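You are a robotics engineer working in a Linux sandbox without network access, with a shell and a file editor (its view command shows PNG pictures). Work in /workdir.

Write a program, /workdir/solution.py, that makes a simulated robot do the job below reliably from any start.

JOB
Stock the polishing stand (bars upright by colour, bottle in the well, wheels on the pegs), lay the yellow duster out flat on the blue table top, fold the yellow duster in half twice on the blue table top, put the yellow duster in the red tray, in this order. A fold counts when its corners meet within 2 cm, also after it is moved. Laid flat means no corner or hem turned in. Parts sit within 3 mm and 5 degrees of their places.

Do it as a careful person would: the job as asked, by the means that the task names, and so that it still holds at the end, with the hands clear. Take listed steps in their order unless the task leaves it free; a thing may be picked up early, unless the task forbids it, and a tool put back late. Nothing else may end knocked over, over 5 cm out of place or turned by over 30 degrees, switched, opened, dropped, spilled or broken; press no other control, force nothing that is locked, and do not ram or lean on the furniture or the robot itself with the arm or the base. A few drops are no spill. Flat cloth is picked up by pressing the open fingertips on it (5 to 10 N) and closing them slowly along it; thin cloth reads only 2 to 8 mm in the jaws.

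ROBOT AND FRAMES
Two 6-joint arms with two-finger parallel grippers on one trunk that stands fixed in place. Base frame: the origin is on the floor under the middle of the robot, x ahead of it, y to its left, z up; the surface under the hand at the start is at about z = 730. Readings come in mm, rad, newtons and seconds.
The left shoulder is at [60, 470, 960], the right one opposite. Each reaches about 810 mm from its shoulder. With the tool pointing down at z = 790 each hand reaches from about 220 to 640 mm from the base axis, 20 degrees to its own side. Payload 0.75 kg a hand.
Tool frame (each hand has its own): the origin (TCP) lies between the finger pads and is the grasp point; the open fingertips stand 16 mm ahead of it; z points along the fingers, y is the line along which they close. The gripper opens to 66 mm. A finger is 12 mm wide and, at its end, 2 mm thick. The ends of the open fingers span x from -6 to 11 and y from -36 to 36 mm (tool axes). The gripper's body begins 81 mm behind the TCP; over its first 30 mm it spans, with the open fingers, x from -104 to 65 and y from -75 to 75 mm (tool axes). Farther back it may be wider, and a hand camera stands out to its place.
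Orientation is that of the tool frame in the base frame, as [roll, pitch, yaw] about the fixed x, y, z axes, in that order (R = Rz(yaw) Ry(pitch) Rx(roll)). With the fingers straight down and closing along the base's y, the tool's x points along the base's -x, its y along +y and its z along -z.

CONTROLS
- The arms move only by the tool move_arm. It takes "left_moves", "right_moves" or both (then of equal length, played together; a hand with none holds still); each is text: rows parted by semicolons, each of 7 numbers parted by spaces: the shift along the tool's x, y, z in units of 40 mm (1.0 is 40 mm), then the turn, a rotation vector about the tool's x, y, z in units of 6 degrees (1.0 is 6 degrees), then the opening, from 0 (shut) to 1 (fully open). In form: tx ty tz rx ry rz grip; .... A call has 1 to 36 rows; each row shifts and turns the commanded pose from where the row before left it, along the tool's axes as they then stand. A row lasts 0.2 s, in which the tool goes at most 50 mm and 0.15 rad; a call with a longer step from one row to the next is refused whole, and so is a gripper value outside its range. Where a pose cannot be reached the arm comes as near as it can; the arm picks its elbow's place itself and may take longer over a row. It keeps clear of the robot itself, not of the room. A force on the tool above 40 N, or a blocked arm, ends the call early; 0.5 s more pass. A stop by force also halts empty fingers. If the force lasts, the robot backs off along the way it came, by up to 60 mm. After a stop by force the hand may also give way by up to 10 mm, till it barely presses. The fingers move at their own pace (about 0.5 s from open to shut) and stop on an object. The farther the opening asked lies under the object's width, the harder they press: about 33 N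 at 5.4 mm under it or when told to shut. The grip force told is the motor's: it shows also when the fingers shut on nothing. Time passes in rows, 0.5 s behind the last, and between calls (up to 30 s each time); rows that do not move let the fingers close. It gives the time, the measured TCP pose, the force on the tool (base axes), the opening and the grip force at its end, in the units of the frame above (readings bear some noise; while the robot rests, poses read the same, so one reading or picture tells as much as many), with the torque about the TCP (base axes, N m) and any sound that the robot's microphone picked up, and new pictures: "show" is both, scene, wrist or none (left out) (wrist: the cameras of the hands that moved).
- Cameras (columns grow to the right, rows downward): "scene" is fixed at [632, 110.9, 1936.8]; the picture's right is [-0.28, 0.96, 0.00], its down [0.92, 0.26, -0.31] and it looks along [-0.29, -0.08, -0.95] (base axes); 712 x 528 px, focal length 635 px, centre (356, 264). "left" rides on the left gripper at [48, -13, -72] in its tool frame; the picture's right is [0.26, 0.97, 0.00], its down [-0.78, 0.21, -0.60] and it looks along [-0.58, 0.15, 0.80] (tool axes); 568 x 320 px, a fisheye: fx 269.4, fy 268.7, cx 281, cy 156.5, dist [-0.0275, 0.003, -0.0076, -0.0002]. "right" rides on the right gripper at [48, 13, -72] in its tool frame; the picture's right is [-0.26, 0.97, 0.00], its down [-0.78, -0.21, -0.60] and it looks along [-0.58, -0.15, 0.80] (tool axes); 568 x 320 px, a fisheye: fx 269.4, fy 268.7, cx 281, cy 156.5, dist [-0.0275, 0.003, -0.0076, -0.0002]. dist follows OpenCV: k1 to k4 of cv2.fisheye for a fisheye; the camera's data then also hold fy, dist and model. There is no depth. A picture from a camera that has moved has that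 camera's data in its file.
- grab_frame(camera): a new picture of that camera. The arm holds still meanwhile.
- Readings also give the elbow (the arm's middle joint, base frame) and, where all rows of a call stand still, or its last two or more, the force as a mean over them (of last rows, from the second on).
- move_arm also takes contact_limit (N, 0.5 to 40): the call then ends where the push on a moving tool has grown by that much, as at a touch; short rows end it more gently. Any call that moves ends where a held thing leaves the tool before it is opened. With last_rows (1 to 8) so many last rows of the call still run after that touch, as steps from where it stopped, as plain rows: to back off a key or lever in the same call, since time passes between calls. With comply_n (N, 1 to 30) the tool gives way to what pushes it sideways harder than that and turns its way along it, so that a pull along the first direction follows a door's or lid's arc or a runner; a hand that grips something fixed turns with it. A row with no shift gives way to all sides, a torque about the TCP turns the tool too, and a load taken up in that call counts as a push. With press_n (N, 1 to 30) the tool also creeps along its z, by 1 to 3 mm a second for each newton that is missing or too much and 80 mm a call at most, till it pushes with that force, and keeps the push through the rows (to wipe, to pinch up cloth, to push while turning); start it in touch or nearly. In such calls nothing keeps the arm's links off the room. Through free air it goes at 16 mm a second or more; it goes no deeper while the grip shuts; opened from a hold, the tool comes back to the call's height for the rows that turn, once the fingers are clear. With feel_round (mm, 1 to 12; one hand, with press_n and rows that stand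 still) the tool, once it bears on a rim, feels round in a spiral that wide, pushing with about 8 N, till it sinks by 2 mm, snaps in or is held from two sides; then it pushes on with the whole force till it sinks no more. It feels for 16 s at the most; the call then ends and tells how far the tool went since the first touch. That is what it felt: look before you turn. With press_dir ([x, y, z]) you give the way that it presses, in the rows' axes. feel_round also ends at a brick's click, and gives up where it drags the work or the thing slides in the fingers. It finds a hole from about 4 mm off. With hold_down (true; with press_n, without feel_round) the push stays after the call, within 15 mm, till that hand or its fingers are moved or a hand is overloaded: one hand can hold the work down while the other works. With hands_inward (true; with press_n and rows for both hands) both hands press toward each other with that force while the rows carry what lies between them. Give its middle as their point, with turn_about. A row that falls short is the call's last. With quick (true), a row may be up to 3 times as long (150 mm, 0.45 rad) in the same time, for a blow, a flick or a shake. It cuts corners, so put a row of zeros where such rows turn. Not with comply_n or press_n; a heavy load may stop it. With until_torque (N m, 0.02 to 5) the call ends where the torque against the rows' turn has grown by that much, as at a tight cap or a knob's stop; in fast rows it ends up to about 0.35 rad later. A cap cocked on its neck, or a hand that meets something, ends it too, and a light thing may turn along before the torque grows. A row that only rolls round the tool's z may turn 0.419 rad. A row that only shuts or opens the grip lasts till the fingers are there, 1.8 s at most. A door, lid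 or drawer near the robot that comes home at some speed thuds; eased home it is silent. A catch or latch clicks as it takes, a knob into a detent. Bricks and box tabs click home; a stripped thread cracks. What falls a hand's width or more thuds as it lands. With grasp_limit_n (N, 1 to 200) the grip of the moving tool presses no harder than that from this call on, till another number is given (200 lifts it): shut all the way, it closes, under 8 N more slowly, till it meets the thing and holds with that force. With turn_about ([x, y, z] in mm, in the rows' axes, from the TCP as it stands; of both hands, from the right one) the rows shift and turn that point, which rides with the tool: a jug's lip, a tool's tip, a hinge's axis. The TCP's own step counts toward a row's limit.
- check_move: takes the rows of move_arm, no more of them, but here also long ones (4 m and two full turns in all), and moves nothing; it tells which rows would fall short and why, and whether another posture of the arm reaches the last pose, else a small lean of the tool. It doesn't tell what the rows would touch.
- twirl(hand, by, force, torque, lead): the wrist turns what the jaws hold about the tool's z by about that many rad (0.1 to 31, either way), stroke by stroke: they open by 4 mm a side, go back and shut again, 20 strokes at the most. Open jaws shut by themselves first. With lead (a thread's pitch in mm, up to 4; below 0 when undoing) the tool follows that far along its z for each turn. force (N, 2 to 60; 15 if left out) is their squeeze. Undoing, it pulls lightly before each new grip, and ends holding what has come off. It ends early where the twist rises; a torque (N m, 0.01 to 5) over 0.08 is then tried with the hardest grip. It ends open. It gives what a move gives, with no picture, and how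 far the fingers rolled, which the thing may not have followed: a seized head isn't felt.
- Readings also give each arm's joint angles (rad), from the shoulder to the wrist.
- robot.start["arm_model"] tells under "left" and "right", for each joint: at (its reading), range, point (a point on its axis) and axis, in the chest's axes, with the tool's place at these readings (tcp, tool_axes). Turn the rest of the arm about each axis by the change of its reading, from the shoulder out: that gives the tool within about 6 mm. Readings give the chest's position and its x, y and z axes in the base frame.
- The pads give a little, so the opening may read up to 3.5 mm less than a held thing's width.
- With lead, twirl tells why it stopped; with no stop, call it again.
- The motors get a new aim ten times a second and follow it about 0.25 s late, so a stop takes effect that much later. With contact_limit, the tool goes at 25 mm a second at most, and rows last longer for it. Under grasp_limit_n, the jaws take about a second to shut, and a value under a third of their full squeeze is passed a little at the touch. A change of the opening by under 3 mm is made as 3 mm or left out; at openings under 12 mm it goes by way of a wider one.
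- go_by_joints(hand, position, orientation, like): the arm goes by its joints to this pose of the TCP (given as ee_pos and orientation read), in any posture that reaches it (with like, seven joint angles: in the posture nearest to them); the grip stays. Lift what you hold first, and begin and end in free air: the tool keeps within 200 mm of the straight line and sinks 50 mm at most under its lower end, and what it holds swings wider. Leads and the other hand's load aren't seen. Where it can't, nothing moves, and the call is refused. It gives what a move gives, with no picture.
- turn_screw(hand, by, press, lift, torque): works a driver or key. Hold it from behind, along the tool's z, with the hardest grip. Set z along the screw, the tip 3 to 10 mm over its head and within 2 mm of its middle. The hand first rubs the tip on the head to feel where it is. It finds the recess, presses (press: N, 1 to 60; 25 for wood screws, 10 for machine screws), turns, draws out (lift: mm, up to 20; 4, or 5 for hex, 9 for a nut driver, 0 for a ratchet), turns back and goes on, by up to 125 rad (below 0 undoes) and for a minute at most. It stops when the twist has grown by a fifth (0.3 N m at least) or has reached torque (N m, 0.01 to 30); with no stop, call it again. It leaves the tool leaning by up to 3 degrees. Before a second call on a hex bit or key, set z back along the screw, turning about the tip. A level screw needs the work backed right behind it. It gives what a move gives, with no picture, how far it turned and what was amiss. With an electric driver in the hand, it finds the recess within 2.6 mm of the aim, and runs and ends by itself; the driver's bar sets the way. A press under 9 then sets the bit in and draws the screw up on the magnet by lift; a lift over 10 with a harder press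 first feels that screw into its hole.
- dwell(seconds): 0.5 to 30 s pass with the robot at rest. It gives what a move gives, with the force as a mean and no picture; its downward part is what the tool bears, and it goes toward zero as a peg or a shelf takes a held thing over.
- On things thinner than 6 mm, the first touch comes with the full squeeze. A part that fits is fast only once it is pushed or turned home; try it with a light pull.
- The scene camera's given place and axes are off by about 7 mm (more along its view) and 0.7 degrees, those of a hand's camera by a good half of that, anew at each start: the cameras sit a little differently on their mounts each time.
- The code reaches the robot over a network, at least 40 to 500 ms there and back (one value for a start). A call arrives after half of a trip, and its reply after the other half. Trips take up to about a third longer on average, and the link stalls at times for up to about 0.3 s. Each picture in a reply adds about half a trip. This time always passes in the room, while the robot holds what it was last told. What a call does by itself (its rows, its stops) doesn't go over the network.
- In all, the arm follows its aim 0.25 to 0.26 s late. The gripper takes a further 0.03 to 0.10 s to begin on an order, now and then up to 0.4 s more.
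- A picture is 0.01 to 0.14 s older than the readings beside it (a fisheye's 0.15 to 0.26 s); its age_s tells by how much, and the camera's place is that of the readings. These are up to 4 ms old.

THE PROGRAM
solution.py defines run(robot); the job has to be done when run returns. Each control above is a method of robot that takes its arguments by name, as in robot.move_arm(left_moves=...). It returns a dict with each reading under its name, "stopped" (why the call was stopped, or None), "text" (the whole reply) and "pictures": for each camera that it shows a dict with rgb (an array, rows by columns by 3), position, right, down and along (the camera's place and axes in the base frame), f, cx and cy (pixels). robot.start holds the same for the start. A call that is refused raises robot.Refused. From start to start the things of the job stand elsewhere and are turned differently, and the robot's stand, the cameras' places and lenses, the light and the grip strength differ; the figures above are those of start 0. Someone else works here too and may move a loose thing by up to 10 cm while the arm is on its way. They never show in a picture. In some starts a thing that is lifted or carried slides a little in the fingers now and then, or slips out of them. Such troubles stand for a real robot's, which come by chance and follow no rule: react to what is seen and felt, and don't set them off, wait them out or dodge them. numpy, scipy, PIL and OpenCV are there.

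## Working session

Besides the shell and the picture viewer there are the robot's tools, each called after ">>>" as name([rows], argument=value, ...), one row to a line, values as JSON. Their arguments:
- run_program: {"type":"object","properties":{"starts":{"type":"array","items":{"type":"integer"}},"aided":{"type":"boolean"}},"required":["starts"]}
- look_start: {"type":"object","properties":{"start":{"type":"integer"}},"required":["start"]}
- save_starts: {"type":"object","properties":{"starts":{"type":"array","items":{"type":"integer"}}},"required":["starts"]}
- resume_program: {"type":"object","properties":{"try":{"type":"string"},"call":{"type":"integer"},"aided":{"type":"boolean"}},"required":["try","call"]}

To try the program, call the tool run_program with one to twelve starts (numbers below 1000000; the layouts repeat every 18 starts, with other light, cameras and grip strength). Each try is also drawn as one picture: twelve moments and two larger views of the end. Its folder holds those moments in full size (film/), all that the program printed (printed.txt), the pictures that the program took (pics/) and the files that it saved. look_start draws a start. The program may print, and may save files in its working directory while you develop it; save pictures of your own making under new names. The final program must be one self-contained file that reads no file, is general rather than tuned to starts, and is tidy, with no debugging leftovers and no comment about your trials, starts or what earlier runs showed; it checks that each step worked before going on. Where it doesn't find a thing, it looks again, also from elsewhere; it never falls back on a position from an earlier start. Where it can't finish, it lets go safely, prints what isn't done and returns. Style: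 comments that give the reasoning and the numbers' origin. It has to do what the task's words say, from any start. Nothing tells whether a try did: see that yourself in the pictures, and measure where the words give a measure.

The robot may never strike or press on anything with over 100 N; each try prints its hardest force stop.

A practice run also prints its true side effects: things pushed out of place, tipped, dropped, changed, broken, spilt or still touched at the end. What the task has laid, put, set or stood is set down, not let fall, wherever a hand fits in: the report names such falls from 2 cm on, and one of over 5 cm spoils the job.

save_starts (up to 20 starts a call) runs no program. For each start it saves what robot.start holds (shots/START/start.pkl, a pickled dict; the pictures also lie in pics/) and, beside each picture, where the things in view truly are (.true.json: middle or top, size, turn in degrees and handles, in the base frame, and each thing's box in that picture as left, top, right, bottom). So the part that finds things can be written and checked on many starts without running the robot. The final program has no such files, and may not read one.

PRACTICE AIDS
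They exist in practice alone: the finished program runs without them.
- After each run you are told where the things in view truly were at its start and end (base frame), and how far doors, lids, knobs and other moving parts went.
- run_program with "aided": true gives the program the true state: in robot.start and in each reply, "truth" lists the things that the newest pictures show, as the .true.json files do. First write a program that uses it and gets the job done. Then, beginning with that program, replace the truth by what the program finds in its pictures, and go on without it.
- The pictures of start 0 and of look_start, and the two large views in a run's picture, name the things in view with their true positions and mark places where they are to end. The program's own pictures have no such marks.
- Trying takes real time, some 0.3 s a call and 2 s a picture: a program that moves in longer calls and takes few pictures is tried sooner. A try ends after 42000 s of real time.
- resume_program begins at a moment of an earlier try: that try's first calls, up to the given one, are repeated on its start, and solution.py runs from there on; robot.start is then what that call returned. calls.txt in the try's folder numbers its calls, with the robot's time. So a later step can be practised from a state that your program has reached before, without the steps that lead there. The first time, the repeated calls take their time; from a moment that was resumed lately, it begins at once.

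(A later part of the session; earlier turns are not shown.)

```bash
cd /workdir && python3 - <<'E'
p='src/70_duster.py'; s=open(p).read()
old=s[s.index("        for arm, flip, lean, first in itertools.product(self.arms, (1, -1), range(-36, 37, 9), (0, -10, -20)):"):s.index("        return min(options, key=lambda option: option[0])[1:] if options else None\n\n    def corner_point")]
new='''        for arm, flip, turn, lean, first in itertools.product(self.arms, (1, -1), range(-30, 31, 15), range(-36, 37, 9), (0, -10, -20, -30)):
            heading = angle_of(flip * left_of(out)) + turn * DEG
            pose = tips_at(at(corner - FLAP * out, 5.5 + abs(lean) / 15), heading, lean * DEG, flip * first * DEG)
            off = abs(wrap(heading - bearing(arm, corner))) / DEG
            if off < 150 and free(arm, [pose, *eyeing(pose, out)]):
                for last in (40, 27, 14, 0):
                    if free(arm, bending_back(pose, out, (last - first) * DEG)[::-3]):
                        cost = abs(lean) + 2.5 * abs(turn) - 2 * first - last + off / 6 + 15 * (arm is self.right)
                        options.append((cost, arm, pose, (last - first) * DEG))
                        break
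'''
s=s.replace(old,new); open(p,'w').write(s)
E
./b.sh main_f; sed -i 's/^w.uncurl(w.bed+146,/w=world((442,130)); w.corner_point=lambda arm,pose,corner,out:at(corner-8*out,15)\nw.uncurl(w.bed+146,/' dev/t167.py; cd dev && python3 t167.py; head -20 off.py
```

```text
(493, 230) ['(-1, -1) l tilt9 p40', '(1, -1) l tilt10 p24', '(1, 1) l tilt0 p40', '(-1, 1) l tilt18 p40'] 4.2
(493, 180) ['(-1, -1) l tilt9 p40', '(1, -1) l tilt22 p34', '(1, 1) l tilt0 p40', '(-1, 1) l tilt18 p40'] 3.4
(493, 80) ['(-1, -1) l tilt10 p37', '(1, -1) r tilt21 p50', '(1, 1) l tilt0 p40', '(-1, 1) l tilt9 p27'] 2.9
(442, 30) ['(-1, -1) r tilt18 p40', '(1, -1) r tilt22 p60', '(1, 1) l tilt18 p40', '(-1, 1) l tilt9 p27'] 2.3
(442, 130) ['(-1, -1) l tilt9 p40', '(1, -1) l tilt30 p30', '(1, 1) l tilt18 p40', '(-1, 1) l tilt9 p27'] 2.2
(393, 30) ['(-1, -1) r tilt18 p40', '(1, -1) r tilt35 p44', '(1, 1) l tilt37 p50', '(-1, 1) l tilt9 p27'] 2.2
(393, 80) ['(-1, -1) l tilt10 p50', '(1, -1) r tilt35 p44', '(1, 1) l tilt33 p34', '(-1, 1) l tilt27 p40'] 1.3
   flap 2.50 [0. 0. 0.] [-3.6 -3.1 -2.4]
   flap back 2.50
   flap 2.50 [0. 0. 0.] [-3.6 -3.1 -2.4]
   flap back 2.50
left 46 [(31, 149, -4), (29, 144, -4), (28, 140, -4), (26, 135, -4), (24, 130, -4), (22, 125, -4), (20, 120, -4), (19, 115, -4), (17, 110, -4), (15, 105, -4), (13, 100, -4), (12, 95, -3), (10, 90, -3), (8, 85, -3), (6, 81, -3), (4, 76, -3), (2, 71, -2), (1, 66, -2), (-1, 61, -2), (-3, 56, -2), (-5, 51, -1), (-7, 46, -1), (-9, 41, -1), (-10, 37, 0), (-12, 32, 0), (-13, 30, 0), (-13, 27, 0), (-13, 19, 0), (-13, 10, 0), (-13, 7, 0)]
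left 6 [(-14, 7, 0), (-15, 7, 0), (-16, 7, 0), (-17, 7, 0), (-19, 7, 0), (-19, 7, 0)]
left 24 [(-19, 6, 0), (-21, 10, 0), (-25, 23, 0), (-34, 32, 3), (-44, 41, 7), (-54, 50, 11), (-67, 53, 16), (-80, 56, 21), (-93, 57, 26), (-107, 55, 30), (-120, 53, 34), (-124, 52, 35), (-124, 52, 35), (-120, 53, 34), (-107, 55, 30), (-93, 57, 26), (-80, 56, 21), (-67, 53, 16), (-54, 50, 11), (-44, 41, 7), (-34, 32, 3), (-25, 23, 0), (-21, 10, 0), (-19, 7, 0)]
left 9 [(-19, 12, 0), (-19, 24, 0), (-19, 37, 0), (-19, 50, 0), (-19, 63, 0), (-19, 75, 0), (-19, 88, 0), (-19, 101, 0), (-19, 105, 0)]
from lib import *
import lib,pickle,glob,sys
sys.path.insert(0,'/workdir')
from mont import mont
np.set_printoptions(suppress=True,precision=1,linewidth=220)
def load(f):
    d=pickle.load(open(f,'rb'));L=d['lens']
    pic=dict(rgb=d['rgb'],f=L['focal'][0],fy=L['focal'][1],cx=L['centre'][0],cy=L['centre'][1],dist=L['dist'])
    v=View(pic,Pose(d['p'],d['R']));v.clear=np.unpackbits(d['clear'])[:v.clear.size].reshape(v.clear.shape)>0;v.reference=d['ref'];v.d=d;v.name=d['name'];v.truth=d['truth']
    v.hands={k:Pose(p,R) for k,(p,R,w) in d['hands'].items()}
    return v
def img(v,s=1): return cv2.resize(v.rgb.astype(np.uint8),None,fx=s,fy=s,interpolation=cv2.INTER_CUBIC)
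def dots(im,px,s=1,c=(255,0,255),r=1):
    for u in np.atleast_2d(px):
        if abs(u).max()<5000: cv2.circle(im,tuple(((u+.5)*s-.5).round().astype(int).tolist()),r,c,-1)
    return im
def show(ims,cols=2,s=1,labels=None,out='/workdir/v/a.png'): mont(ims,cols,s,out,labels)
```

```bash
cd /workdir && python3 dev/undefined.py solution.py; grep -n "^LIMIT" solution.py; cp solution.py /tmp/sol_174.py
```

```text
unused top ['G', 'finish', 'resumed', 'save_world', 'restore', 'wpeek', 'spy_corner', 'fr', 'tug', 'queued']
unused method _P persistent_id
UNDEFINED restore {'U'}
unused local restore {'s', 'persistent_load'}
UNDEFINED resumed {'U'}
unused local resumed {'s', 'persistent_load'}
unused local spy_point {'out'}
UNDEFINED peek {'K'}
unused local survey {'size'}
UNDEFINED f1r {'DOUBLE_LAY'}
UNDEFINED rimgrip {'upper_finger'}
unused local rimgrip {'size'}
UNDEFINED ulay {'upper_finger'}
UNDEFINED rimgrip {'upper_finger'}
unused local rimgrip {'size'}
UNDEFINED ulay {'upper_finger'}
unused local persistent_id {'s'}
unused attrs ['done', 'last', 'found']
longest 256 over130 73
3135:LIMIT = 36 * 60
```

>>> run_program(starts=[254,255,256,257,258,259,260,261,262,263,264,265], aided=true)

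```text
start 254: the program ran to its end; ended at 1197 s after 496 calls; force stops 0; side effects: none; picture: runs/174_start254/film.png
truly, at the start (base frame, mm): compound bar middle [365.0, -97.0, 766.0], turned -58.0 degrees; compound bar middle [350.0, -277.0, 766.0], turned -146.0 degrees; compound bar middle [358.0, 100.0, 766.0], turned -93.0 degrees; felt wheel middle [356.0, 12.0, 739.0], turned 157.0 degrees; felt wheel middle [262.0, -129.0, 739.0], turned -120.0 degrees; felt wheel middle [262.0, -317.0, 739.0], turned -33.0 degrees; polish bottle middle [356.0, -344.0, 770.0], turned -60.0 degrees; yellow duster middle [482.0, 165.0, 745.0], its own corners [[507.0, 137.0, 731.0], [480.0, 28.0, 754.0], [412.0, 162.0, 759.0], [507.0, 285.0, 731.0]], 32% lying open; blue table top top [442.0, 130.0, 730.0], turned 90.0 degrees; red tray top [400.0, 425.0, 734.0], turned 90.0 degrees; red tray middle [400.0, 425.0, 742.0], turned -90.0 degrees
truly, at the end (base frame, mm): compound bar middle [511.0, -92.0, 774.0], turned -91.0 degrees; compound bar middle [513.0, -152.0, 774.0], turned -91.0 degrees; compound bar middle [512.0, -212.0, 774.0], turned -90.0 degrees; felt wheel middle [450.0, -96.0, 747.0], turned 108.0 degrees; felt wheel middle [450.0, -180.0, 747.0], turned -129.0 degrees; felt wheel middle [451.0, -263.0, 747.0], turned 122.0 degrees; polish bottle middle [511.0, -280.0, 778.0], turned -27.0 degrees; yellow duster middle [398.0, 431.0, 738.0], its own corners [[466.0, 366.0, 746.0], [467.0, 361.0, 739.0], [467.0, 358.0, 737.0], [462.0, 360.0, 735.0]], 26% lying open; blue table top top [442.0, 130.0, 730.0], turned 90.0 degrees; red tray top [400.0, 425.0, 734.0], turned 90.0 degrees; brown spares box left lid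 wing middle [282.0, -635.0, 731.0], turned to 0.0 degrees (shut 90.0, open 0.0); brown spares box lid middle [378.0, -638.0, 731.0], turned to 0.0 degrees (shut 90.0, open 0.0); brown spares box left back ear middle [272.0, -745.0, 731.0], turned to 0.0 degrees (shut 90.0, open 0.0); brown spares box lid flap middle [378.0, -536.0, 731.0], turned to 0.0 degrees (shut 90.0, open 0.0); brown spares box back wall middle [378.0, -745.0, 731.0], turned to -0.0 degrees (shut 90.0, open 0.0); white tray middle [142.0, 732.0, 740.0], turned 0.0 degrees
truly, parts that move: brown spares box left lid wing turns from 90 (shut) to 0 (open) degrees: 0 at the start, 0 to 0 on the way, 0 at the end; brown spares box lid turns from 90 (shut) to 0 (open) degrees: 0 at the start, 0 to 0 on the way, 0 at the end; brown spares box left back ear turns from 90 (shut) to 0 (open) degrees: 0 at the start, 0 to 0 on the way, 0 at the end; brown spares box lid flap turns from 90 (shut) to 0 (open) degrees: 0 at the start, 0 to 0 on the way, 0 at the end; brown spares box back wall turns from 90 (shut) to 0 (open) degrees: -0 at the start, -0 to -0 on the way, -0 at the end; brown spares box right lid wing turns from 90 (shut) to 0 (open) degrees: 0 at the start, 0 to 0 on the way, 0 at the end

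start 255: the program ran to its end; ended at 1285 s after 575 calls; force stops 1, the hardest at 48 N; side effects: none; picture: runs/174_start255/film.png
truly, at the start (base frame, mm): compound bar middle [408.0, 40.0, 766.0], turned 84.0 degrees; compound bar middle [397.0, -142.0, 766.0], turned -137.0 degrees; compound bar middle [400.0, 148.0, 766.0], turned -72.0 degrees; felt wheel middle [334.0, 76.0, 739.0], turned -101.0 degrees; felt wheel middle [392.0, -36.0, 739.0], turned 82.0 degrees; felt wheel middle [315.0, -138.0, 739.0], turned 66.0 degrees; polish bottle middle [335.0, -211.0, 770.0], turned -4.0 degrees; yellow duster middle [527.0, 267.0, 745.0], its own corners [[549.0, 228.0, 731.0], [515.0, 124.0, 733.0], [478.0, 260.0, 764.0], [602.0, 371.0, 731.0]], 30% lying open; blue table top top [493.0, 230.0, 730.0], turned 90.0 degrees; red tray top [450.0, 525.0, 734.0], turned 90.0 degrees; red tray middle [450.0, 525.0, 742.0], turned -90.0 degrees
truly, at the end (base frame, mm): 
truly, parts that move: brown spares box left back ear turns from 90 (shut) to 0 (open) degrees: 0 at the start, 0 to 0 on the way, 0 at the end; brown spares box left lid wing turns from 90 (shut) to 0 (open) degrees: 0 at the start, 0 to 0 on the way, 0 at the end; brown spares box left side turns from 90 (shut) to 0 (open) degrees: 0 at the start, 0 to 0 on the way, 0 at the end; brown spares box back wall turns from 90 (shut) to 0 (open) degrees: -0 at the start, -0 to -0 on the way, -0 at the end; brown spares box lid turns from 90 (shut) to 0 (open) degrees: 0 at the start, 0 to 0 on the way, 0 at the end; brown spares box lid flap turns from 90 (shut) to 0 (open) degrees: 0 at the start, 0 to 0 on the way, 0 at the end; brown spares box right lid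 wing turns from 90 (shut) to 0 (open) degrees: 0 at the start, 0 to 0 on the way, 0 at the end; brown spares box front wall turns from 90 (shut) to 0 (open) degrees: -0 at the start, -0 to -0 on the way, -0 at the end
The duster came out untidy, and is spread anew.

start 256: the program ran to its end; ended at 1858 s after 808 calls; force stops 0; side effects: none; picture: runs/174_start256/film.png
truly, at the start (base frame, mm): compound bar middle [313.0, -194.0, 766.0], turned -53.0 degrees; compound bar middle [411.0, -243.0, 766.0], turned 65.0 degrees; compound bar middle [345.0, 22.0, 766.0], turned -35.0 degrees; felt wheel middle [321.0, -43.0, 739.0], turned -92.0 degrees; felt wheel middle [394.0, -142.0, 739.0], turned 127.0 degrees; felt wheel middle [308.0, -267.0, 739.0], turned -152.0 degrees; polish bottle middle [435.0, -299.0, 770.0], turned -135.0 degrees; yellow duster middle [404.0, 155.0, 745.0], its own corners [[432.0, 129.0, 731.0], [417.0, 13.0, 736.0], [339.0, 176.0, 763.0], [452.0, 263.0, 731.0]], 30% lying open; blue table top top [493.0, 130.0, 730.0], turned 90.0 degrees; red tray top [450.0, 425.0, 734.0], turned 90.0 degrees; red tray middle [450.0, 425.0, 742.0], turned -90.0 degrees
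truly, at the end (base frame, mm): compound bar middle [563.0, -91.0, 774.0], turned 90.0 degrees; compound bar middle [562.0, -152.0, 774.0], turned -90.0 degrees; compound bar middle [562.0, -212.0, 774.0], turned 89.0 degrees; felt wheel middle [500.0, -179.0, 747.0], turned -134.0 degrees; felt wheel middle [500.0, -264.0, 747.0], turned 105.0 degrees; felt wheel middle [500.0, -96.0, 747.0], turned 180.0 degrees; polish bottle middle [560.0, -279.0, 778.0], turned -109.0 degrees; yellow duster middle [403.0, 126.0, 736.0], its own corners [[473.0, 61.0, 731.0], [466.0, 62.0, 739.0], [477.0, 55.0, 740.0], [475.0, 63.0, 732.0]], 27% lying open; blue table top top [493.0, 130.0, 730.0], turned 90.0 degrees; red tray top [450.0, 425.0, 734.0], turned 90.0 degrees; brown spares box left lid wing middle [332.0, -635.0, 731.0], turned to 0.0 degrees (shut 90.0, open 0.0); white tray middle [192.0, 732.0, 740.0], turned 0.0 degrees; brown spares box left back ear middle [322.0, -745.0, 731.0], turned to 0.0 degrees (shut 90.0, open 0.0); brown spares box lid middle [428.0, -638.0, 731.0], turned to 0.0 degrees (shut 90.0, open 0.0); brown spares box back wall middle [428.0, -745.0, 731.0], turned to -0.0 degrees (shut 90.0, open 0.0); brown spares box lid flap middle [428.0, -537.0, 731.0], turned to 0.0 degrees (shut 90.0, open 0.0)
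truly, parts that move: brown spares box left lid wing turns from 90 (shut) to 0 (open) degrees: 0 at the start, 0 to 0 on the way, 0 at the end; brown spares box left back ear turns from 90 (shut) to 0 (open) degrees: 0 at the start, 0 to 0 on the way, 0 at the end; brown spares box lid turns from 90 (shut) to 0 (open) degrees: 0 at the start, 0 to 0 on the way, 0 at the end; brown spares box lid flap turns from 90 (shut) to 0 (open) degrees: 0 at the start, 0 to 0 on the way, 0 at the end; brown spares box back wall turns from 90 (shut) to 0 (open) degrees: -0 at the start, -0 to -0 on the way, -0 at the end; brown spares box right lid wing turns from 90 (shut) to 0 (open) degrees: 0 at the start, 0 to 0 on the way, 0 at the end; brown spares box left side turns from 90 (shut) to 0 (open) degrees: 0 at the start, 0 to 0 on the way, 0 at the end
The duster came out untidy, and is spread anew.

start 257: the program ran to its end; ended at 1696 s after 743 calls; force stops 0; side effects: none; picture: runs/174_start257/film.png
truly, at the start (base frame, mm): compound bar middle [318.0, -245.0, 766.0], turned -79.0 degrees; compound bar middle [332.0, -351.0, 766.0], turned 146.0 degrees; compound bar middle [345.0, -90.0, 766.0], turned 83.0 degrees; felt wheel middle [267.0, -38.0, 739.0], turned -105.0 degrees; felt wheel middle [268.0, -180.0, 739.0], turned -95.0 degrees; felt wheel middle [253.0, -360.0, 739.0], turned 106.0 degrees; polish bottle middle [379.0, -293.0, 770.0], turned -7.0 degrees; yellow duster middle [478.0, 50.0, 744.0], its own corners [[484.0, 11.0, 731.0], [457.0, -85.0, 732.0], [430.0, 80.0, 763.0], [550.0, 176.0, 731.0]], 30% lying open; blue table top top [442.0, 30.0, 730.0], turned 90.0 degrees; red tray top [400.0, 325.0, 734.0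], turned 90.0 degrees; red tray middle [400.0, 325.0, 742.0], turned -90.0 degrees
truly, at the end (base frame, mm): compound bar middle [512.0, -192.0, 774.0], turned -91.0 degrees; compound bar middle [513.0, -253.0, 774.0], turned -90.0 degrees; compound bar middle [512.0, -313.0, 774.0], turned 90.0 degrees; felt wheel middle [450.0, -280.0, 747.0], turned -90.0 degrees; felt wheel middle [451.0, -364.0, 747.0], turned -86.0 degrees; felt wheel middle [450.0, -196.0, 747.0], turned 93.0 degrees; polish bottle middle [511.0, -380.0, 778.0], turned -20.0 degrees; yellow duster middle [413.0, 35.0, 732.0], its own corners [[551.0, -117.0, 731.0], [565.0, 161.0, 731.0], [274.0, 188.0, 731.0], [264.0, -98.0, 745.0]], 99% lying open; blue table top top [442.0, 30.0, 730.0], turned 90.0 degrees; red tray top [400.0, 325.0, 734.0], turned 90.0 degrees; brown spares box left lid wing middle [282.0, -735.0, 731.0], turned to 0.0 degrees (shut 90.0, open 0.0); brown spares box lid flap middle [378.0, -637.0, 731.0], turned to 0.0 degrees (shut 90.0, open 0.0); brown spares box lid middle [378.0, -738.0, 731.0], turned to 0.0 degrees (shut 90.0, open 0.0); white tray middle [142.0, 632.0, 740.0], turned 0.0 degrees; brown spares box left back ear middle [272.0, -845.0, 731.0], turned to 0.0 degrees (shut 90.0, open 0.0); folded blue shorts middle [180.0, 844.0, 754.0], turned 1.0 degrees
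truly, parts that move: brown spares box left lid wing turns from 90 (shut) to 0 (open) degrees: 0 at the start, 0 to 0 on the way, 0 at the end; brown spares box lid flap turns from 90 (shut) to 0 (open) degrees: 0 at the start, 0 to 0 on the way, 0 at the end; brown spares box lid turns from 90 (shut) to 0 (open) degrees: 0 at the start, 0 to 0 on the way, 0 at the end; brown spares box left back ear turns from 90 (shut) to 0 (open) degrees: 0 at the start, 0 to 0 on the way, 0 at the end; brown spares box right lid wing turns from 90 (shut) to 0 (open) degrees: 0 at the start, 0 to 0 on the way, 0 at the end; brown spares box left side turns from 90 (shut) to 0 (open) degrees: 0 at the start, 0 to 0 on the way, 0 at the end; brown spares box back wall turns from 90 (shut) to 0 (open) degrees: -0 at the start, -0 to -0 on the way, -0 at the end; brown spares box right back ear turns from 90 (shut) to 0 (open) degrees: 0 at the start, 0 to 0 on the way, 0 at the end
The duster came out untidy, and is spread anew.
The duster came out untidy, and is spread anew.

start 258: the program ran to its end; ended at 797 s after 343 calls; force stops 0; side effects: none; picture: runs/174_start258/film.png
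truly, at the start (base frame, mm): compound bar middle [270.0, -117.0, 766.0], turned 112.0 degrees; compound bar middle [383.0, -219.0, 766.0], turned -3.0 degrees; compound bar middle [321.0, 54.0, 766.0], turned -34.0 degrees; felt wheel middle [253.0, 27.0, 739.0], turned -88.0 degrees; felt wheel middle [255.0, -198.0, 739.0], turned 69.0 degrees; felt wheel middle [274.0, -278.0, 739.0], turned 18.0 degrees; polish bottle middle [344.0, -304.0, 770.0], turned 123.0 degrees; yellow duster middle [466.0, 169.0, 747.0], its own corners [[489.0, 138.0, 731.0], [419.0, 59.0, 762.0], [417.0, 203.0, 785.0], [535.0, 276.0, 731.0]], 24% lying open; blue table top top [442.0, 130.0, 730.0], turned 90.0 degrees; red tray top [400.0, 425.0, 734.0], turned 90.0 degrees; red tray middle [400.0, 425.0, 742.0], turned -90.0 degrees
truly, at the end (base frame, mm): compound bar middle [512.0, -92.0, 774.0], turned 89.0 degrees; compound bar middle [513.0, -152.0, 774.0], turned 90.0 degrees; compound bar middle [513.0, -212.0, 774.0], turned 90.0 degrees; felt wheel middle [450.0, -96.0, 747.0], turned -76.0 degrees; felt wheel middle [450.0, -180.0, 747.0], turned 79.0 degrees; felt wheel middle [451.0, -264.0, 747.0], turned 26.0 degrees; polish bottle middle [510.0, -280.0, 778.0], turned 149.0 degrees; yellow duster middle [403.0, 432.0, 738.0], its own corners [[474.0, 358.0, 740.0], [471.0, 365.0, 743.0], [468.0, 361.0, 736.0], [470.0, 359.0, 738.0]], 26% lying open; blue table top top [442.0, 130.0, 730.0], turned 90.0 degrees; red tray top [400.0, 425.0, 734.0], turned 90.0 degrees; brown spares box left lid wing middle [282.0, -635.0, 731.0], turned to 0.0 degrees (shut 90.0, open 0.0); brown spares box lid middle [378.0, -638.0, 731.0], turned to 0.0 degrees (shut 90.0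, open 0.0); brown spares box left back ear middle [272.0, -745.0, 731.0], turned to 0.0 degrees (shut 90.0, open 0.0); brown spares box lid flap middle [378.0, -537.0, 731.0], turned to 0.0 degrees (shut 90.0, open 0.0); brown spares box back wall middle [378.0, -745.0, 731.0], turned to -0.0 degrees (shut 90.0, open 0.0); white tray middle [142.0, 732.0, 740.0], turned 0.0 degrees
truly, parts that move: brown spares box left lid wing turns from 90 (shut) to 0 (open) degrees: 0 at the start, 0 to 0 on the way, 0 at the end; brown spares box lid turns from 90 (shut) to 0 (open) degrees: 0 at the start, 0 to 0 on the way, 0 at the end; brown spares box left back ear turns from 90 (shut) to 0 (open) degrees: 0 at the start, 0 to 0 on the way, 0 at the end; brown spares box lid flap turns from 90 (shut) to 0 (open) degrees: 0 at the start, 0 to 0 on the way, 0 at the end; brown spares box back wall turns from 90 (shut) to 0 (open) degrees: -0 at the start, -0 to -0 on the way, -0 at the end; brown spares box right lid wing turns from 90 (shut) to 0 (open) degrees: 0 at the start, 0 to 0 on the way, 0 at the end; brown spares box right back ear turns from 90 (shut) to 0 (open) degrees: 0 at the start, 0 to 0 on the way, 0 at the end; brown spares box left side turns from 90 (shut) to 0 (open) degrees: 0 at the start, 0 to 0 on the way, 0 at the end

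start 259: the program ran to its end; ended at 1571 s after 588 calls; force stops 0; side effects: none; picture: runs/174_start259/film.png
truly, at the start (base frame, mm): compound bar middle [200.0, -67.0, 766.0], turned -53.0 degrees; compound bar middle [324.0, -287.0, 766.0], turned -116.0 degrees; compound bar middle [327.0, -80.0, 766.0], turned -99.0 degrees; felt wheel middle [246.0, 30.0, 739.0], turned -53.0 degrees; felt wheel middle [318.0, -196.0, 739.0], turned 88.0 degrees; felt wheel middle [236.0, -333.0, 739.0], turned 119.0 degrees; polish bottle middle [335.0, -372.0, 770.0], turned 44.0 degrees; yellow duster middle [428.0, 96.0, 746.0], its own corners [[445.0, 62.0, 731.0], [417.0, -46.0, 733.0], [407.0, 166.0, 766.0], [493.0, 189.0, 731.0]], 31% lying open; blue table top top [393.0, 80.0, 730.0], turned 90.0 degrees; red tray top [350.0, 375.0, 734.0], turned 90.0 degrees; brown spares box lid flap middle [328.0, -587.0, 731.0], turned to 0.0 degrees (shut 90.0, open 0.0); brown spares box right lid wing middle [424.0, -685.0, 731.0], turned to 0.0 degrees (shut 90.0, open 0.0); brown spares box lid middle [328.0, -688.0, 731.0], turned to 0.0 degrees (shut 90.0, open 0.0); red tray middle [350.0, 375.0, 742.0], turned -90.0 degrees; brown spares box left lid wing middle [232.0, -685.0, 731.0], turned to 0.0 degrees (shut 90.0, open 0.0); brown spares box right back ear middle [434.0, -795.0, 731.0], turned to 0.0 degrees (shut 90.0, open 0.0)
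truly, at the end (base frame, mm): compound bar middle [462.0, -141.0, 774.0], turned -90.0 degrees; compound bar middle [462.0, -202.0, 774.0], turned -89.0 degrees; compound bar middle [462.0, -262.0, 774.0], turned -88.0 degrees; felt wheel middle [400.0, -145.0, 747.0], turned 151.0 degrees; felt wheel middle [400.0, -314.0, 747.0], turned 67.0 degrees; felt wheel middle [400.0, -229.0, 747.0], turned -98.0 degrees; polish bottle middle [460.0, -329.0, 778.0], turned 62.0 degrees; yellow duster middle [347.0, 77.0, 735.0], its own corners [[394.0, 151.0, 732.0], [420.0, 143.0, 733.0], [427.0, 150.0, 737.0], [398.0, 143.0, 743.0]], 27% lying open; blue table top top [393.0, 80.0, 730.0], turned 90.0 degrees; red tray top [350.0, 376.0, 734.0], turned 90.0 degrees; brown spares box left lid wing middle [232.0, -685.0, 731.0], turned to 0.0 degrees (shut 90.0, open 0.0); brown spares box lid flap middle [328.0, -587.0, 731.0], turned to 0.0 degrees (shut 90.0, open 0.0); brown spares box lid middle [328.0, -688.0, 731.0], turned to 0.0 degrees (shut 90.0, open 0.0); brown spares box right lid wing middle [424.0, -685.0, 731.0], turned to 0.0 degrees (shut 90.0, open 0.0); brown spares box left back ear middle [222.0, -795.0, 731.0], turned to 0.0 degrees (shut 90.0, open 0.0); brown spares box back wall middle [328.0, -795.0, 731.0], turned to -0.0 degrees (shut 90.0, open 0.0)
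truly, parts that move: brown spares box lid flap turns from 90 (shut) to 0 (open) degrees: 0 at the start, 0 to 0 on the way, 0 at the end; brown spares box right lid wing turns from 90 (shut) to 0 (open) degrees: 0 at the start, 0 to 0 on the way, 0 at the end; brown spares box lid turns from 90 (shut) to 0 (open) degrees: 0 at the start, 0 to 0 on the way, 0 at the end; brown spares box left lid wing turns from 90 (shut) to 0 (open) degrees: 0 at the start, 0 to 0 on the way, 0 at the end; brown spares box right back ear turns from 90 (shut) to 0 (open) degrees: 0 at the start, 0 to 0 on the way, 0 at the end; brown spares box left back ear turns from 90 (shut) to 0 (open) degrees: 0 at the start, 0 to 0 on the way, 0 at the end; brown spares box back wall turns from 90 (shut) to 0 (open) degrees: -0 at the start, -0 to -0 on the way, -0 at the end
The duster came out untidy, and is spread anew.

start 260: the program ran to its end; ended at 1904 s after 690 calls; force stops 1, the hardest at 46 N; side effects: none; picture: runs/174_start260/film.png
truly, at the start (base frame, mm): compound bar middle [299.0, -40.0, 766.0], turned -81.0 degrees; compound bar middle [442.0, -165.0, 766.0], turned 36.0 degrees; compound bar middle [427.0, -28.0, 766.0], turned -56.0 degrees; felt wheel middle [317.0, 35.0, 739.0], turned 20.0 degrees; felt wheel middle [316.0, -105.0, 739.0], turned 102.0 degrees; felt wheel middle [308.0, -229.0, 739.0], turned 75.0 degrees; polish bottle middle [445.0, -232.0, 770.0], turned 38.0 degrees; yellow duster middle [459.0, 188.0, 746.0], its own corners [[466.0, 164.0, 731.0], [401.0, 98.0, 770.0], [427.0, 219.0, 760.0], [536.0, 281.0, 731.0]], 31% lying open; blue table top top [492.0, 180.0, 730.0], turned 90.0 degrees; red tray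 top [450.0, 475.0, 734.0], turned 90.0 degrees; red tray middle [450.0, 475.0, 742.0], turned -90.0 degrees
truly, at the end (base frame, mm): compound bar middle [562.0, -41.0, 774.0], turned 90.0 degrees; compound bar middle [563.0, -101.0, 774.0], turned -90.0 degrees; compound bar middle [562.0, -162.0, 774.0], turned -90.0 degrees; felt wheel middle [500.0, -45.0, 747.0], turned -20.0 degrees; felt wheel middle [500.0, -129.0, 747.0], turned 67.0 degrees; felt wheel middle [500.0, -213.0, 747.0], turned 53.0 degrees; polish bottle middle [561.0, -230.0, 778.0], turned 60.0 degrees; yellow duster middle [355.0, 167.0, 736.0], its own corners [[311.0, 18.0, 737.0], [451.0, 19.0, 738.0], [487.0, 307.0, 740.0], [300.0, 258.0, 734.0]], 64% lying open; blue table top top [492.0, 180.0, 730.0], turned 90.0 degrees; red tray top [450.0, 476.0, 734.0], turned 90.0 degrees; brown spares box left lid wing middle [332.0, -585.0, 731.0], turned to 0.0 degrees (shut 90.0, open 0.0); brown spares box left back ear middle [322.0, -695.0, 731.0], turned to 0.0 degrees (shut 90.0, open 0.0); white tray middle [192.0, 782.0, 740.0], turned 0.0 degrees; brown spares box lid middle [428.0, -588.0, 731.0], turned to 0.0 degrees (shut 90.0, open 0.0); brown spares box back wall middle [428.0, -695.0, 731.0], turned to -0.0 degrees (shut 90.0, open 0.0); brown spares box left side middle [322.0, -807.0, 731.0], turned to 0.0 degrees (shut 90.0, open 0.0)
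truly, parts that move: brown spares box left back ear turns from 90 (shut) to 0 (open) degrees: 0 at the start, 0 to 0 on the way, 0 at the end; brown spares box left lid wing turns from 90 (shut) to 0 (open) degrees: 0 at the start, 0 to 0 on the way, 0 at the end; brown spares box lid turns from 90 (shut) to 0 (open) degrees: 0 at the start, 0 to 0 on the way, 0 at the end; brown spares box back wall turns from 90 (shut) to 0 (open) degrees: -0 at the start, -0 to -0 on the way, -0 at the end; brown spares box left side turns from 90 (shut) to 0 (open) degrees: 0 at the start, 0 to 0 on the way, 0 at the end; brown spares box lid flap turns from 90 (shut) to 0 (open) degrees: 0 at the start, 0 to 0 on the way, 0 at the end; brown spares box right lid wing turns from 90 (shut) to 0 (open) degrees: 0 at the start, 0 to 0 on the way, 0 at the end
The duster came out untidy, and is spread anew.
The duster came out untidy, and is spread anew.

start 261: the program ran to its end; ended at 1647 s after 642 calls; force stops 0; side effects: none; picture: runs/174_start261/film.png
truly, at the start (base frame, mm): compound bar middle [372.0, -272.0, 766.0], turned 15.0 degrees; compound bar middle [363.0, -360.0, 766.0], turned -35.0 degrees; compound bar middle [322.0, -59.0, 766.0], turned -48.0 degrees; felt wheel middle [277.0, -144.0, 739.0], turned 109.0 degrees; felt wheel middle [259.0, -286.0, 739.0], turned 177.0 degrees; felt wheel middle [280.0, -378.0, 739.0], turned -36.0 degrees; polish bottle middle [404.0, -430.0, 770.0], turned -168.0 degrees; yellow duster middle [470.0, 35.0, 748.0], its own corners [[487.0, 1.0, 731.0], [444.0, -106.0, 731.0], [395.0, 50.0, 757.0], [547.0, 127.0, 731.0]], 32% lying open; blue table top top [442.0, 30.0, 730.0],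 turned 90.0 degrees; red tray top [400.0, 325.0, 734.0], turned 90.0 degrees; red tray middle [400.0, 325.0, 742.0], turned -90.0 degrees
truly, at the end (base frame, mm): compound bar middle [512.0, -192.0, 774.0], turned 90.0 degrees; compound bar middle [512.0, -252.0, 774.0], turned 90.0 degrees; compound bar middle [512.0, -312.0, 774.0], turned -89.0 degrees; felt wheel middle [451.0, -280.0, 747.0], turned 118.0 degrees; felt wheel middle [450.0, -196.0, 747.0], turned 163.0 degrees; felt wheel middle [450.0, -364.0, 747.0], turned -38.0 degrees; polish bottle middle [510.0, -380.0, 778.0], turned -114.0 degrees; yellow duster middle [401.0, 29.0, 733.0], its own corners [[307.0, 176.0, 731.0], [286.0, -103.0, 746.0], [545.0, -118.0, 739.0], [530.0, 167.0, 741.0]], 88% lying open; blue table top top [442.0, 30.0, 730.0], turned 90.0 degrees; red tray top [400.0, 325.0, 734.0], turned 90.0 degrees; brown spares box left lid wing middle [282.0, -735.0, 731.0], turned to 0.0 degrees (shut 90.0, open 0.0); brown spares box lid flap middle [378.0, -637.0, 731.0], turned to 0.0 degrees (shut 90.0, open 0.0); white tray middle [142.0, 632.0, 740.0], turned 0.0 degrees; brown spares box lid middle [378.0, -738.0, 731.0], turned to 0.0 degrees (shut 90.0, open 0.0); clothes brush middle [152.0, 820.0, 778.0], turned 14.0 degrees; folded blue shorts middle [180.0, 844.0, 754.0], turned 1.0 degrees
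truly, parts that move: brown spares box left lid wing turns from 90 (shut) to 0 (open) degrees: 0 at the start, 0 to 0 on the way, 0 at the end; brown spares box lid flap turns from 90 (shut) to 0 (open) degrees: 0 at the start, 0 to 0 on the way, 0 at the end; brown spares box lid turns from 90 (shut) to 0 (open) degrees: 0 at the start, 0 to 0 on the way, 0 at the end; brown spares box right lid wing turns from 90 (shut) to 0 (open) degrees: 0 at the start, 0 to 0 on the way, 0 at the end; brown spares box left back ear turns from 90 (shut) to 0 (open) degrees: 0 at the start, 0 to 0 on the way, 0 at the end; brown spares box back wall turns from 90 (shut) to 0 (open) degrees: -0 at the start, -0 to -0 on the way, -0 at the end
The duster came out untidy, and is spread anew.

start 262: the program ran to its end; ended at 1694 s after 606 calls; force stops 0; side effects: none; picture: runs/174_start262/film.png
truly, at the start (base frame, mm): compound bar middle [349.0, -170.0, 766.0], turned 67.0 degrees; compound bar middle [390.0, -274.0, 766.0], turned -53.0 degrees; compound bar middle [391.0, -39.0, 766.0], turned -106.0 degrees; felt wheel middle [259.0, -108.0, 739.0], turned 2.0 degrees; felt wheel middle [256.0, -188.0, 739.0], turned 94.0 degrees; felt wheel middle [317.0, -275.0, 739.0], turned 72.0 degrees; polish bottle middle [299.0, -360.0, 770.0], turned -42.0 degrees; yellow duster middle [465.0, 96.0, 748.0], its own corners [[476.0, 79.0, 731.0], [472.0, -24.0, 731.0], [410.0, 76.0, 790.0], [486.0, 240.0, 731.0]], 27% lying open; blue table top top [442.0, 80.0, 730.0], turned 90.0 degrees; red tray top [400.0, 375.0, 734.0], turned 90.0 degrees
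truly, at the end (base frame, mm): compound bar middle [513.0, -142.0, 774.0], turned 91.0 degrees; compound bar middle [513.0, -203.0, 774.0], turned 90.0 degrees; compound bar middle [513.0, -262.0, 774.0], turned -90.0 degrees; felt wheel middle [450.0, -229.0, 747.0], turned -1.0 degrees; felt wheel middle [450.0, -146.0, 747.0], turned 100.0 degrees; felt wheel middle [450.0, -314.0, 747.0], turned 47.0 degrees; polish bottle middle [511.0, -329.0, 778.0], turned -16.0 degrees; yellow duster middle [368.0, 148.0, 735.0], its own corners [[426.0, 1.0, 744.0], [427.0, 247.0, 762.0], [435.0, 263.0, 770.0], [428.0, 8.0, 746.0]], 47% lying open; blue table top top [442.0, 80.0, 730.0], turned 90.0 degrees; red tray top [400.0, 375.0, 734.0], turned 90.0 degrees; brown spares box left lid wing middle [282.0, -685.0, 731.0], turned to 0.0 degrees (shut 90.0, open 0.0); white tray middle [142.0, 682.0, 740.0], turned 0.0 degrees; brown spares box lid flap middle [378.0, -587.0, 731.0], turned to 0.0 degrees (shut 90.0, open 0.0); brown spares box lid middle [378.0, -688.0, 731.0], turned to 0.0 degrees (shut 90.0, open 0.0); brown spares box left back ear middle [272.0, -795.0, 731.0], turned to 0.0 degrees (shut 90.0, open 0.0); brown spares box back wall middle [378.0, -795.0, 731.0], turned to -0.0 degrees (shut 90.0, open 0.0)
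truly, parts that move: brown spares box left lid wing turns from 90 (shut) to 0 (open) degrees: 0 at the start, 0 to 0 on the way, 0 at the end; brown spares box lid turns from 90 (shut) to 0 (open) degrees: 0 at the start, 0 to 0 on the way, 0 at the end; brown spares box lid flap turns from 90 (shut) to 0 (open) degrees: 0 at the start, 0 to 0 on the way, 0 at the end; brown spares box left back ear turns from 90 (shut) to 0 (open) degrees: 0 at the start, 0 to 0 on the way, 0 at the end; brown spares box back wall turns from 90 (shut) to 0 (open) degrees: -0 at the start, -0 to -0 on the way, -0 at the end; brown spares box right lid wing turns from 90 (shut) to 0 (open) degrees: 0 at the start, 0 to 0 on the way, 0 at the end; brown spares box left side turns from 90 (shut) to 0 (open) degrees: 0 at the start, 0 to 0 on the way, 0 at the end; brown spares box right back ear turns from 90 (shut) to 0 (open) degrees: 0 at the start, 0 to 0 on the way, 0 at the end
The duster came out untidy, and is spread anew.

start 263: the program ran to its end; ended at 1894 s after 748 calls; force stops 0; side effects: none; picture: runs/174_start263/film.png
truly, at the start (base frame, mm): compound bar middle [374.0, -143.0, 766.0], turned 156.0 degrees; compound bar middle [361.0, -228.0, 766.0], turned 18.0 degrees; compound bar middle [430.0, 13.0, 766.0], turned -6.0 degrees; felt wheel middle [282.0, 23.0, 739.0], turned -19.0 degrees; felt wheel middle [260.0, -155.0, 739.0], turned -120.0 degrees; felt wheel middle [264.0, -259.0, 739.0], turned 150.0 degrees; polish bottle middle [434.0, -336.0, 770.0], turned -125.0 degrees; yellow duster middle [459.0, 154.0, 748.0], its own corners [[475.0, 131.0, 731.0], [453.0, 34.0, 754.0], [429.0, 177.0, 804.0], [534.0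, 258.0, 731.0]], 31% lying open; blue table top top [442.0, 130.0, 730.0], turned 90.0 degrees; red tray top [400.0, 425.0, 734.0], turned 90.0 degrees; red tray middle [400.0, 425.0, 742.0], turned -90.0 degrees
truly, at the end (base frame, mm): compound bar middle [512.0, -91.0, 774.0], turned 89.0 degrees; compound bar middle [512.0, -151.0, 774.0], turned 90.0 degrees; compound bar middle [513.0, -212.0, 774.0], turned 90.0 degrees; felt wheel middle [450.0, -179.0, 747.0], turned -78.0 degrees; felt wheel middle [450.0, -96.0, 747.0], turned -106.0 degrees; felt wheel middle [450.0, -264.0, 747.0], turned 170.0 degrees; polish bottle middle [511.0, -280.0, 778.0], turned -77.0 degrees; yellow duster middle [399.0, 421.0, 739.0], its own corners [[462.0, 347.0, 744.0], [459.0, 373.0, 759.0], [461.0, 348.0, 735.0], [464.0, 350.0, 735.0]], 26% lying open; blue table top top [442.0, 130.0, 730.0], turned 90.0 degrees; red tray top [400.0, 425.0, 734.0], turned 90.0 degrees; brown spares box left lid wing middle [282.0, -635.0, 731.0], turned to 0.0 degrees (shut 90.0, open 0.0); brown spares box lid middle [378.0, -638.0, 731.0], turned to 0.0 degrees (shut 90.0, open 0.0); brown spares box left back ear middle [272.0, -745.0, 731.0], turned to 0.0 degrees (shut 90.0, open 0.0); brown spares box lid flap middle [378.0, -537.0, 731.0], turned to 0.0 degrees (shut 90.0, open 0.0); white tray middle [142.0, 732.0, 740.0], turned 0.0 degrees; brown spares box back wall middle [378.0, -745.0, 731.0], turned to -0.0 degrees (shut 90.0, open 0.0)
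truly, parts that move: brown spares box left lid wing turns from 90 (shut) to 0 (open) degrees: 0 at the start, 0 to 0 on the way, 0 at the end; brown spares box left back ear turns from 90 (shut) to 0 (open) degrees: 0 at the start, 0 to 0 on the way, 0 at the end; brown spares box lid turns from 90 (shut) to 0 (open) degrees: 0 at the start, 0 to 0 on the way, 0 at the end; brown spares box lid flap turns from 90 (shut) to 0 (open) degrees: 0 at the start, 0 to 0 on the way, 0 at the end; brown spares box back wall turns from 90 (shut) to 0 (open) degrees: -0 at the start, -0 to -0 on the way, -0 at the end; brown spares box right lid wing turns from 90 (shut) to 0 (open) degrees: 0 at the start, 0 to 0 on the way, 0 at the end
The duster came out untidy, and is spread anew.

start 264: the program ran to its end; ended at 1656 s after 625 calls; force stops 0; side effects: none; picture: runs/174_start264/film.png
truly, at the start (base frame, mm): compound bar middle [317.0, -146.0, 766.0], turned -97.0 degrees; compound bar middle [318.0, -277.0, 766.0], turned -119.0 degrees; compound bar middle [337.0, -82.0, 766.0], turned 106.0 degrees; felt wheel middle [254.0, -140.0, 739.0], turned -4.0 degrees; felt wheel middle [236.0, -265.0, 739.0], turned 100.0 degrees; felt wheel middle [296.0, -342.0, 739.0], turned 86.0 degrees; polish bottle middle [274.0, -411.0, 770.0], turned 124.0 degrees; yellow duster middle [437.0, 41.0, 744.0], its own corners [[463.0, 10.0, 731.0], [443.0, -96.0, 733.0], [366.0, 31.0, 746.0], [494.0, 161.0, 731.0]], 28% lying open; blue table top top [393.0, 30.0, 730.0], turned 90.0 degrees; red tray top [350.0, 325.0, 734.0], turned 90.0 degrees; red tray middle [350.0, 325.0, 742.0], turned -90.0 degrees; brown spares box lid flap middle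 [328.0, -637.0, 731.0], turned to 0.0 degrees (shut 90.0, open 0.0)
truly, at the end (base frame, mm): compound bar middle [462.0, -192.0, 774.0], turned -89.0 degrees; compound bar middle [461.0, -253.0, 774.0], turned -89.0 degrees; compound bar middle [462.0, -312.0, 774.0], turned 90.0 degrees; felt wheel middle [401.0, -280.0, 747.0], turned -3.0 degrees; felt wheel middle [400.0, -196.0, 747.0], turned -112.0 degrees; felt wheel middle [401.0, -364.0, 747.0], turned 66.0 degrees; polish bottle middle [461.0, -380.0, 778.0], turned 159.0 degrees; yellow duster middle [405.0, -29.0, 737.0], its own corners [[339.0, 54.0, 750.0], [343.0, 65.0, 742.0], [351.0, 64.0, 731.0], [438.0, -16.0, 731.0]], 28% lying open; blue table top top [393.0, 30.0, 730.0], turned 90.0 degrees; red tray top [350.0, 325.0, 734.0], turned 90.0 degrees; brown spares box lid flap middle [328.0, -637.0, 731.0], turned to 0.0 degrees (shut 90.0, open 0.0); brown spares box left lid wing middle [232.0, -735.0, 731.0], turned to 0.0 degrees (shut 90.0, open 0.0); brown spares box lid middle [328.0, -738.0, 731.0], turned to 0.0 degrees (shut 90.0, open 0.0); brown spares box right lid wing middle [424.0, -735.0, 731.0], turned to 0.0 degrees (shut 90.0, open 0.0); white tray middle [92.0, 632.0, 740.0], turned 0.0 degrees; brown spares box back wall middle [328.0, -845.0, 731.0], turned to -0.0 degrees (shut 90.0, open 0.0)
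truly, parts that move: brown spares box lid flap turns from 90 (shut) to 0 (open) degrees: 0 at the start, 0 to 0 on the way, 0 at the end; brown spares box left lid wing turns from 90 (shut) to 0 (open) degrees: 0 at the start, 0 to 0 on the way, 0 at the end; brown spares box lid turns from 90 (shut) to 0 (open) degrees: 0 at the start, 0 to 0 on the way, 0 at the end; brown spares box right lid wing turns from 90 (shut) to 0 (open) degrees: 0 at the start, 0 to 0 on the way, 0 at the end; brown spares box back wall turns from 90 (shut) to 0 (open) degrees: -0 at the start, -0 to -0 on the way, -0 at the end; brown spares box right back ear turns from 90 (shut) to 0 (open) degrees: 0 at the start, 0 to 0 on the way, 0 at the end; brown spares box left back ear turns from 90 (shut) to 0 (open) degrees: 0 at the start, 0 to 0 on the way, 0 at the end
The duster came out untidy, and is spread anew.
The duster came out untidy, and is spread anew.

start 265: the program ran to its end; ended at 1514 s after 619 calls; force stops 0; side effects: none; picture: runs/174_start265/film.png
truly, at the start (base frame, mm): compound bar middle [331.0, -152.0, 766.0], turned -89.0 degrees; compound bar middle [346.0, -207.0, 766.0], turned 66.0 degrees; compound bar middle [370.0, -64.0, 766.0], turned -139.0 degrees; felt wheel middle [334.0, 11.0, 739.0], turned -6.0 degrees; felt wheel middle [254.0, -54.0, 739.0], turned 64.0 degrees; felt wheel middle [299.0, -312.0, 739.0], turned -128.0 degrees; polish bottle middle [408.0, -325.0, 770.0], turned 42.0 degrees; yellow duster middle [420.0, 159.0, 748.0], its own corners [[432.0, 133.0, 731.0], [394.0, 35.0, 732.0], [372.0, 189.0, 760.0], [495.0, 254.0, 731.0]], 32% lying open; blue table top top [442.0, 130.0, 730.0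], turned 90.0 degrees; red tray top [400.0, 425.0, 734.0], turned 90.0 degrees; red tray middle [400.0, 425.0, 742.0], turned -90.0 degrees
truly, at the end (base frame, mm): compound bar middle [513.0, -92.0, 774.0], turned -90.0 degrees; compound bar middle [512.0, -152.0, 774.0], turned 90.0 degrees; compound bar middle [513.0, -211.0, 774.0], turned -90.0 degrees; felt wheel middle [450.0, -180.0, 747.0], turned -45.0 degrees; felt wheel middle [450.0, -96.0, 747.0], turned -136.0 degrees; felt wheel middle [450.0, -264.0, 747.0], turned -137.0 degrees; polish bottle middle [511.0, -279.0, 778.0], turned 66.0 degrees; yellow duster middle [374.0, 141.0, 734.0], its own corners [[281.0, 290.0, 737.0], [278.0, 10.0, 737.0], [352.0, -4.0, 746.0], [358.0, 274.0, 732.0]], 62% lying open; blue table top top [442.0, 130.0, 730.0], turned 90.0 degrees; red tray top [400.0, 425.0, 734.0], turned 90.0 degrees; brown spares box left lid wing middle [282.0, -635.0, 731.0], turned to 0.0 degrees (shut 90.0, open 0.0); brown spares box lid middle [378.0, -638.0, 731.0], turned to 0.0 degrees (shut 90.0, open 0.0); brown spares box left back ear middle [272.0, -745.0, 731.0], turned to 0.0 degrees (shut 90.0, open 0.0); brown spares box lid flap middle [378.0, -537.0, 731.0], turned to 0.0 degrees (shut 90.0, open 0.0); brown spares box back wall middle [378.0, -745.0, 731.0], turned to -0.0 degrees (shut 90.0, open 0.0); white tray middle [142.0, 732.0, 740.0], turned 0.0 degrees
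truly, parts that move: brown spares box left lid wing turns from 90 (shut) to 0 (open) degrees: 0 at the start, 0 to 0 on the way, 0 at the end; brown spares box lid turns from 90 (shut) to 0 (open) degrees: 0 at the start, 0 to 0 on the way, 0 at the end; brown spares box left back ear turns from 90 (shut) to 0 (open) degrees: 0 at the start, 0 to 0 on the way, 0 at the end; brown spares box lid flap turns from 90 (shut) to 0 (open) degrees: 0 at the start, 0 to 0 on the way, 0 at the end; brown spares box back wall turns from 90 (shut) to 0 (open) degrees: -0 at the start, -0 to -0 on the way, -0 at the end; brown spares box right lid wing turns from 90 (shut) to 0 (open) degrees: 0 at the start, 0 to 0 on the way, 0 at the end
The duster came out untidy, and is spread anew.
```

```bash
cd /workdir; python3 dev/t161.py 174; for s in 254 255 256 257 258 259 260 261 262 263 264 265; do echo == $s; grep -E "POINT|flap|Traceback|Error" runs/174_start$s/printed.txt | cut -c1-130; done
```

```text
254 TRWFLILIOILILIS
     F1@453 [(9,5),(46,46)] T <5> <0> F2@472 [47 47] [148. 151.] s8 0.988 1 T {37,-29,2 33,-26,4 33,-25,8} <6> TR@486 [13 8] [148. 150.] s7 0.996 -3 T {5,-2,2 5,1,4 4,6,11} <7>
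255 TWF!ITWFLS
     F1@459 [(109,109),(85,78)] FL!S
     F1@532 [(109,109),(85,78)] T <9> <0> F2@551 [(109, 109), (85, 78)] [147. 146.] s5 0.999 3 T {0,0,0 87,247,-2 -37,136,31} <10> TR@565 [(109, 109), (85, 78)] [151. 148.] s7 0.997 -3 T {0,0,0 87,247,-2 -37,136,31} <13>
256 TTTFLIS~LIS~OILILIORIWIS~LIS
     F1@784 [(15,14),(7,7)] T <19> <1> F2@803 [13 13] [148. 147.] s9 0.994 2 T {2,2,1 4,-6,9 -7,1,8} <15>
257 TWFLIL!IS
     F1@446 [(14,11),(10,3)] T <11> <6> F2@465 [22 12] [146. 148.] s6 0.999 1 T {4,2,5 5,0,7 -5,7,20} <16>rwrlS
     F1@593 [(10,9),(14,4)] T <9> <3> F2@612 [15 13] [149. 148.] s19 0.989 2 F {2,1,2 7,-11,7 2,-8,9}rwTTLIS~
258 TWFIWS
     F1@304 [(5,5),(7,7)] T <2> <8> F2@321 [10 9] [151. 151.] s9 0.995 2 T {4,1,1 8,-3,5 6,3,7} <7> TR@335 [9 8] [151. 150.] s5 0.997 -2 T {2,-2,2 6,-3,4 3,4,7} <9>
259 TTTRWTWWWLWFIF!LS
     F1@508 [(10,9),(12,4)] T <2> <2> ONE F2@523 [(10, 9), (11, 4)] [148. 292.] s7 0.992 1 F {6,-7,3 0,269,35 -2,272,25} F2@534 [12 12] [150. 148.] s6 0.997 0 T {5,-7,3 10,4,2 6,4,5} <15> TR@548 [23 22] [153. 151.] s13 0.995 -1 T {4,-4,3 13,16,-3 11,17,1} <22>tRW
260 TWFLS
     F1@323 [(8,2),(16,14)] T <9> <3> F2@342 [73 71] [147. 148.] s7 0.995 4 T {1,-2,9 2,-4,17 -43,51,30} <44>rwRWTTTFIWIS
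     F1@578 [(10,9),(19,18)] T <4> <8> F2@597 [26 22] [148. 148.] s8 0.998 1 T {8,-4,3 3,17,17 -2,4,22} <20>rw!rrrl
261 TFLISLIS~OILS!LFLS
     F1@563 [(25,21),(8,4)] T <2> <4> F2@582 [43 43] [150. 157.] s12 0.995 2 F {16,-16,0 21,-37,0 18,-32,5}rw!l
262 TTT!TWRWWTTRW!WILIOILIS
     F1@591 [(19,19),(8,8)] T <14> <3> F2@606 [(20, 18), (8, 7)] [147. 266.] s10 0.996 -1 F {-2,-7,-2 -1,239,16 7,255,24}
263 TTW!RTWILISOILIFIL!L!LLFLIOLS
     F1@715 [(21,6),(17,9)] T <6> <5> F2@734 [28 22] [149. 148.] s9 0.985 1 T {5,6,8 -17,2,4 -4,14,24} <12> TR@748 [35 26] [149. 148.] s20 0.982 -3 F {3,2,0 1,-1,9 -2,25,24}
264 TTWLIS
     F1@301 [(6,2),(10,10)] T <12> <2> F2@320 [16 11] [148. 148.] s7 0.997 -1 T {9,-5,0 9,-2,13 5,5,12} <11> TR@334 [35 34] [149. 152.] s15 0.997 -1 T {8,-4,1 7,1,16 14,29,10} <28>tRTWTRTTWI!IFIS
     F1@568 [(14,5),(10,3)] T <7> <2> F2@587 [27 9] [149. 149.] s10 0.993 2 T {4,-2,7 3,4,24 -1,5,27} <15> TR@602 [25 17] [149. 150.] s13 0.994 2 T {2,-3,7 2,-3,15 3,14,21} <20>tR
265 TT!T!TRWTWFLS
     F1@386 [(14,11),(6,2)] T <1> <3> F2@405 [19 18] [146. 198.] s7 0.913 1 F {-8,9,10 -6,17,5 -4,199,-4}rwRRTWRWLILLIOI
== 254
== 255
== 256
== 257
== 258
== 259
== 260
== 261
== 262
== 263
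== 264
== 265
```

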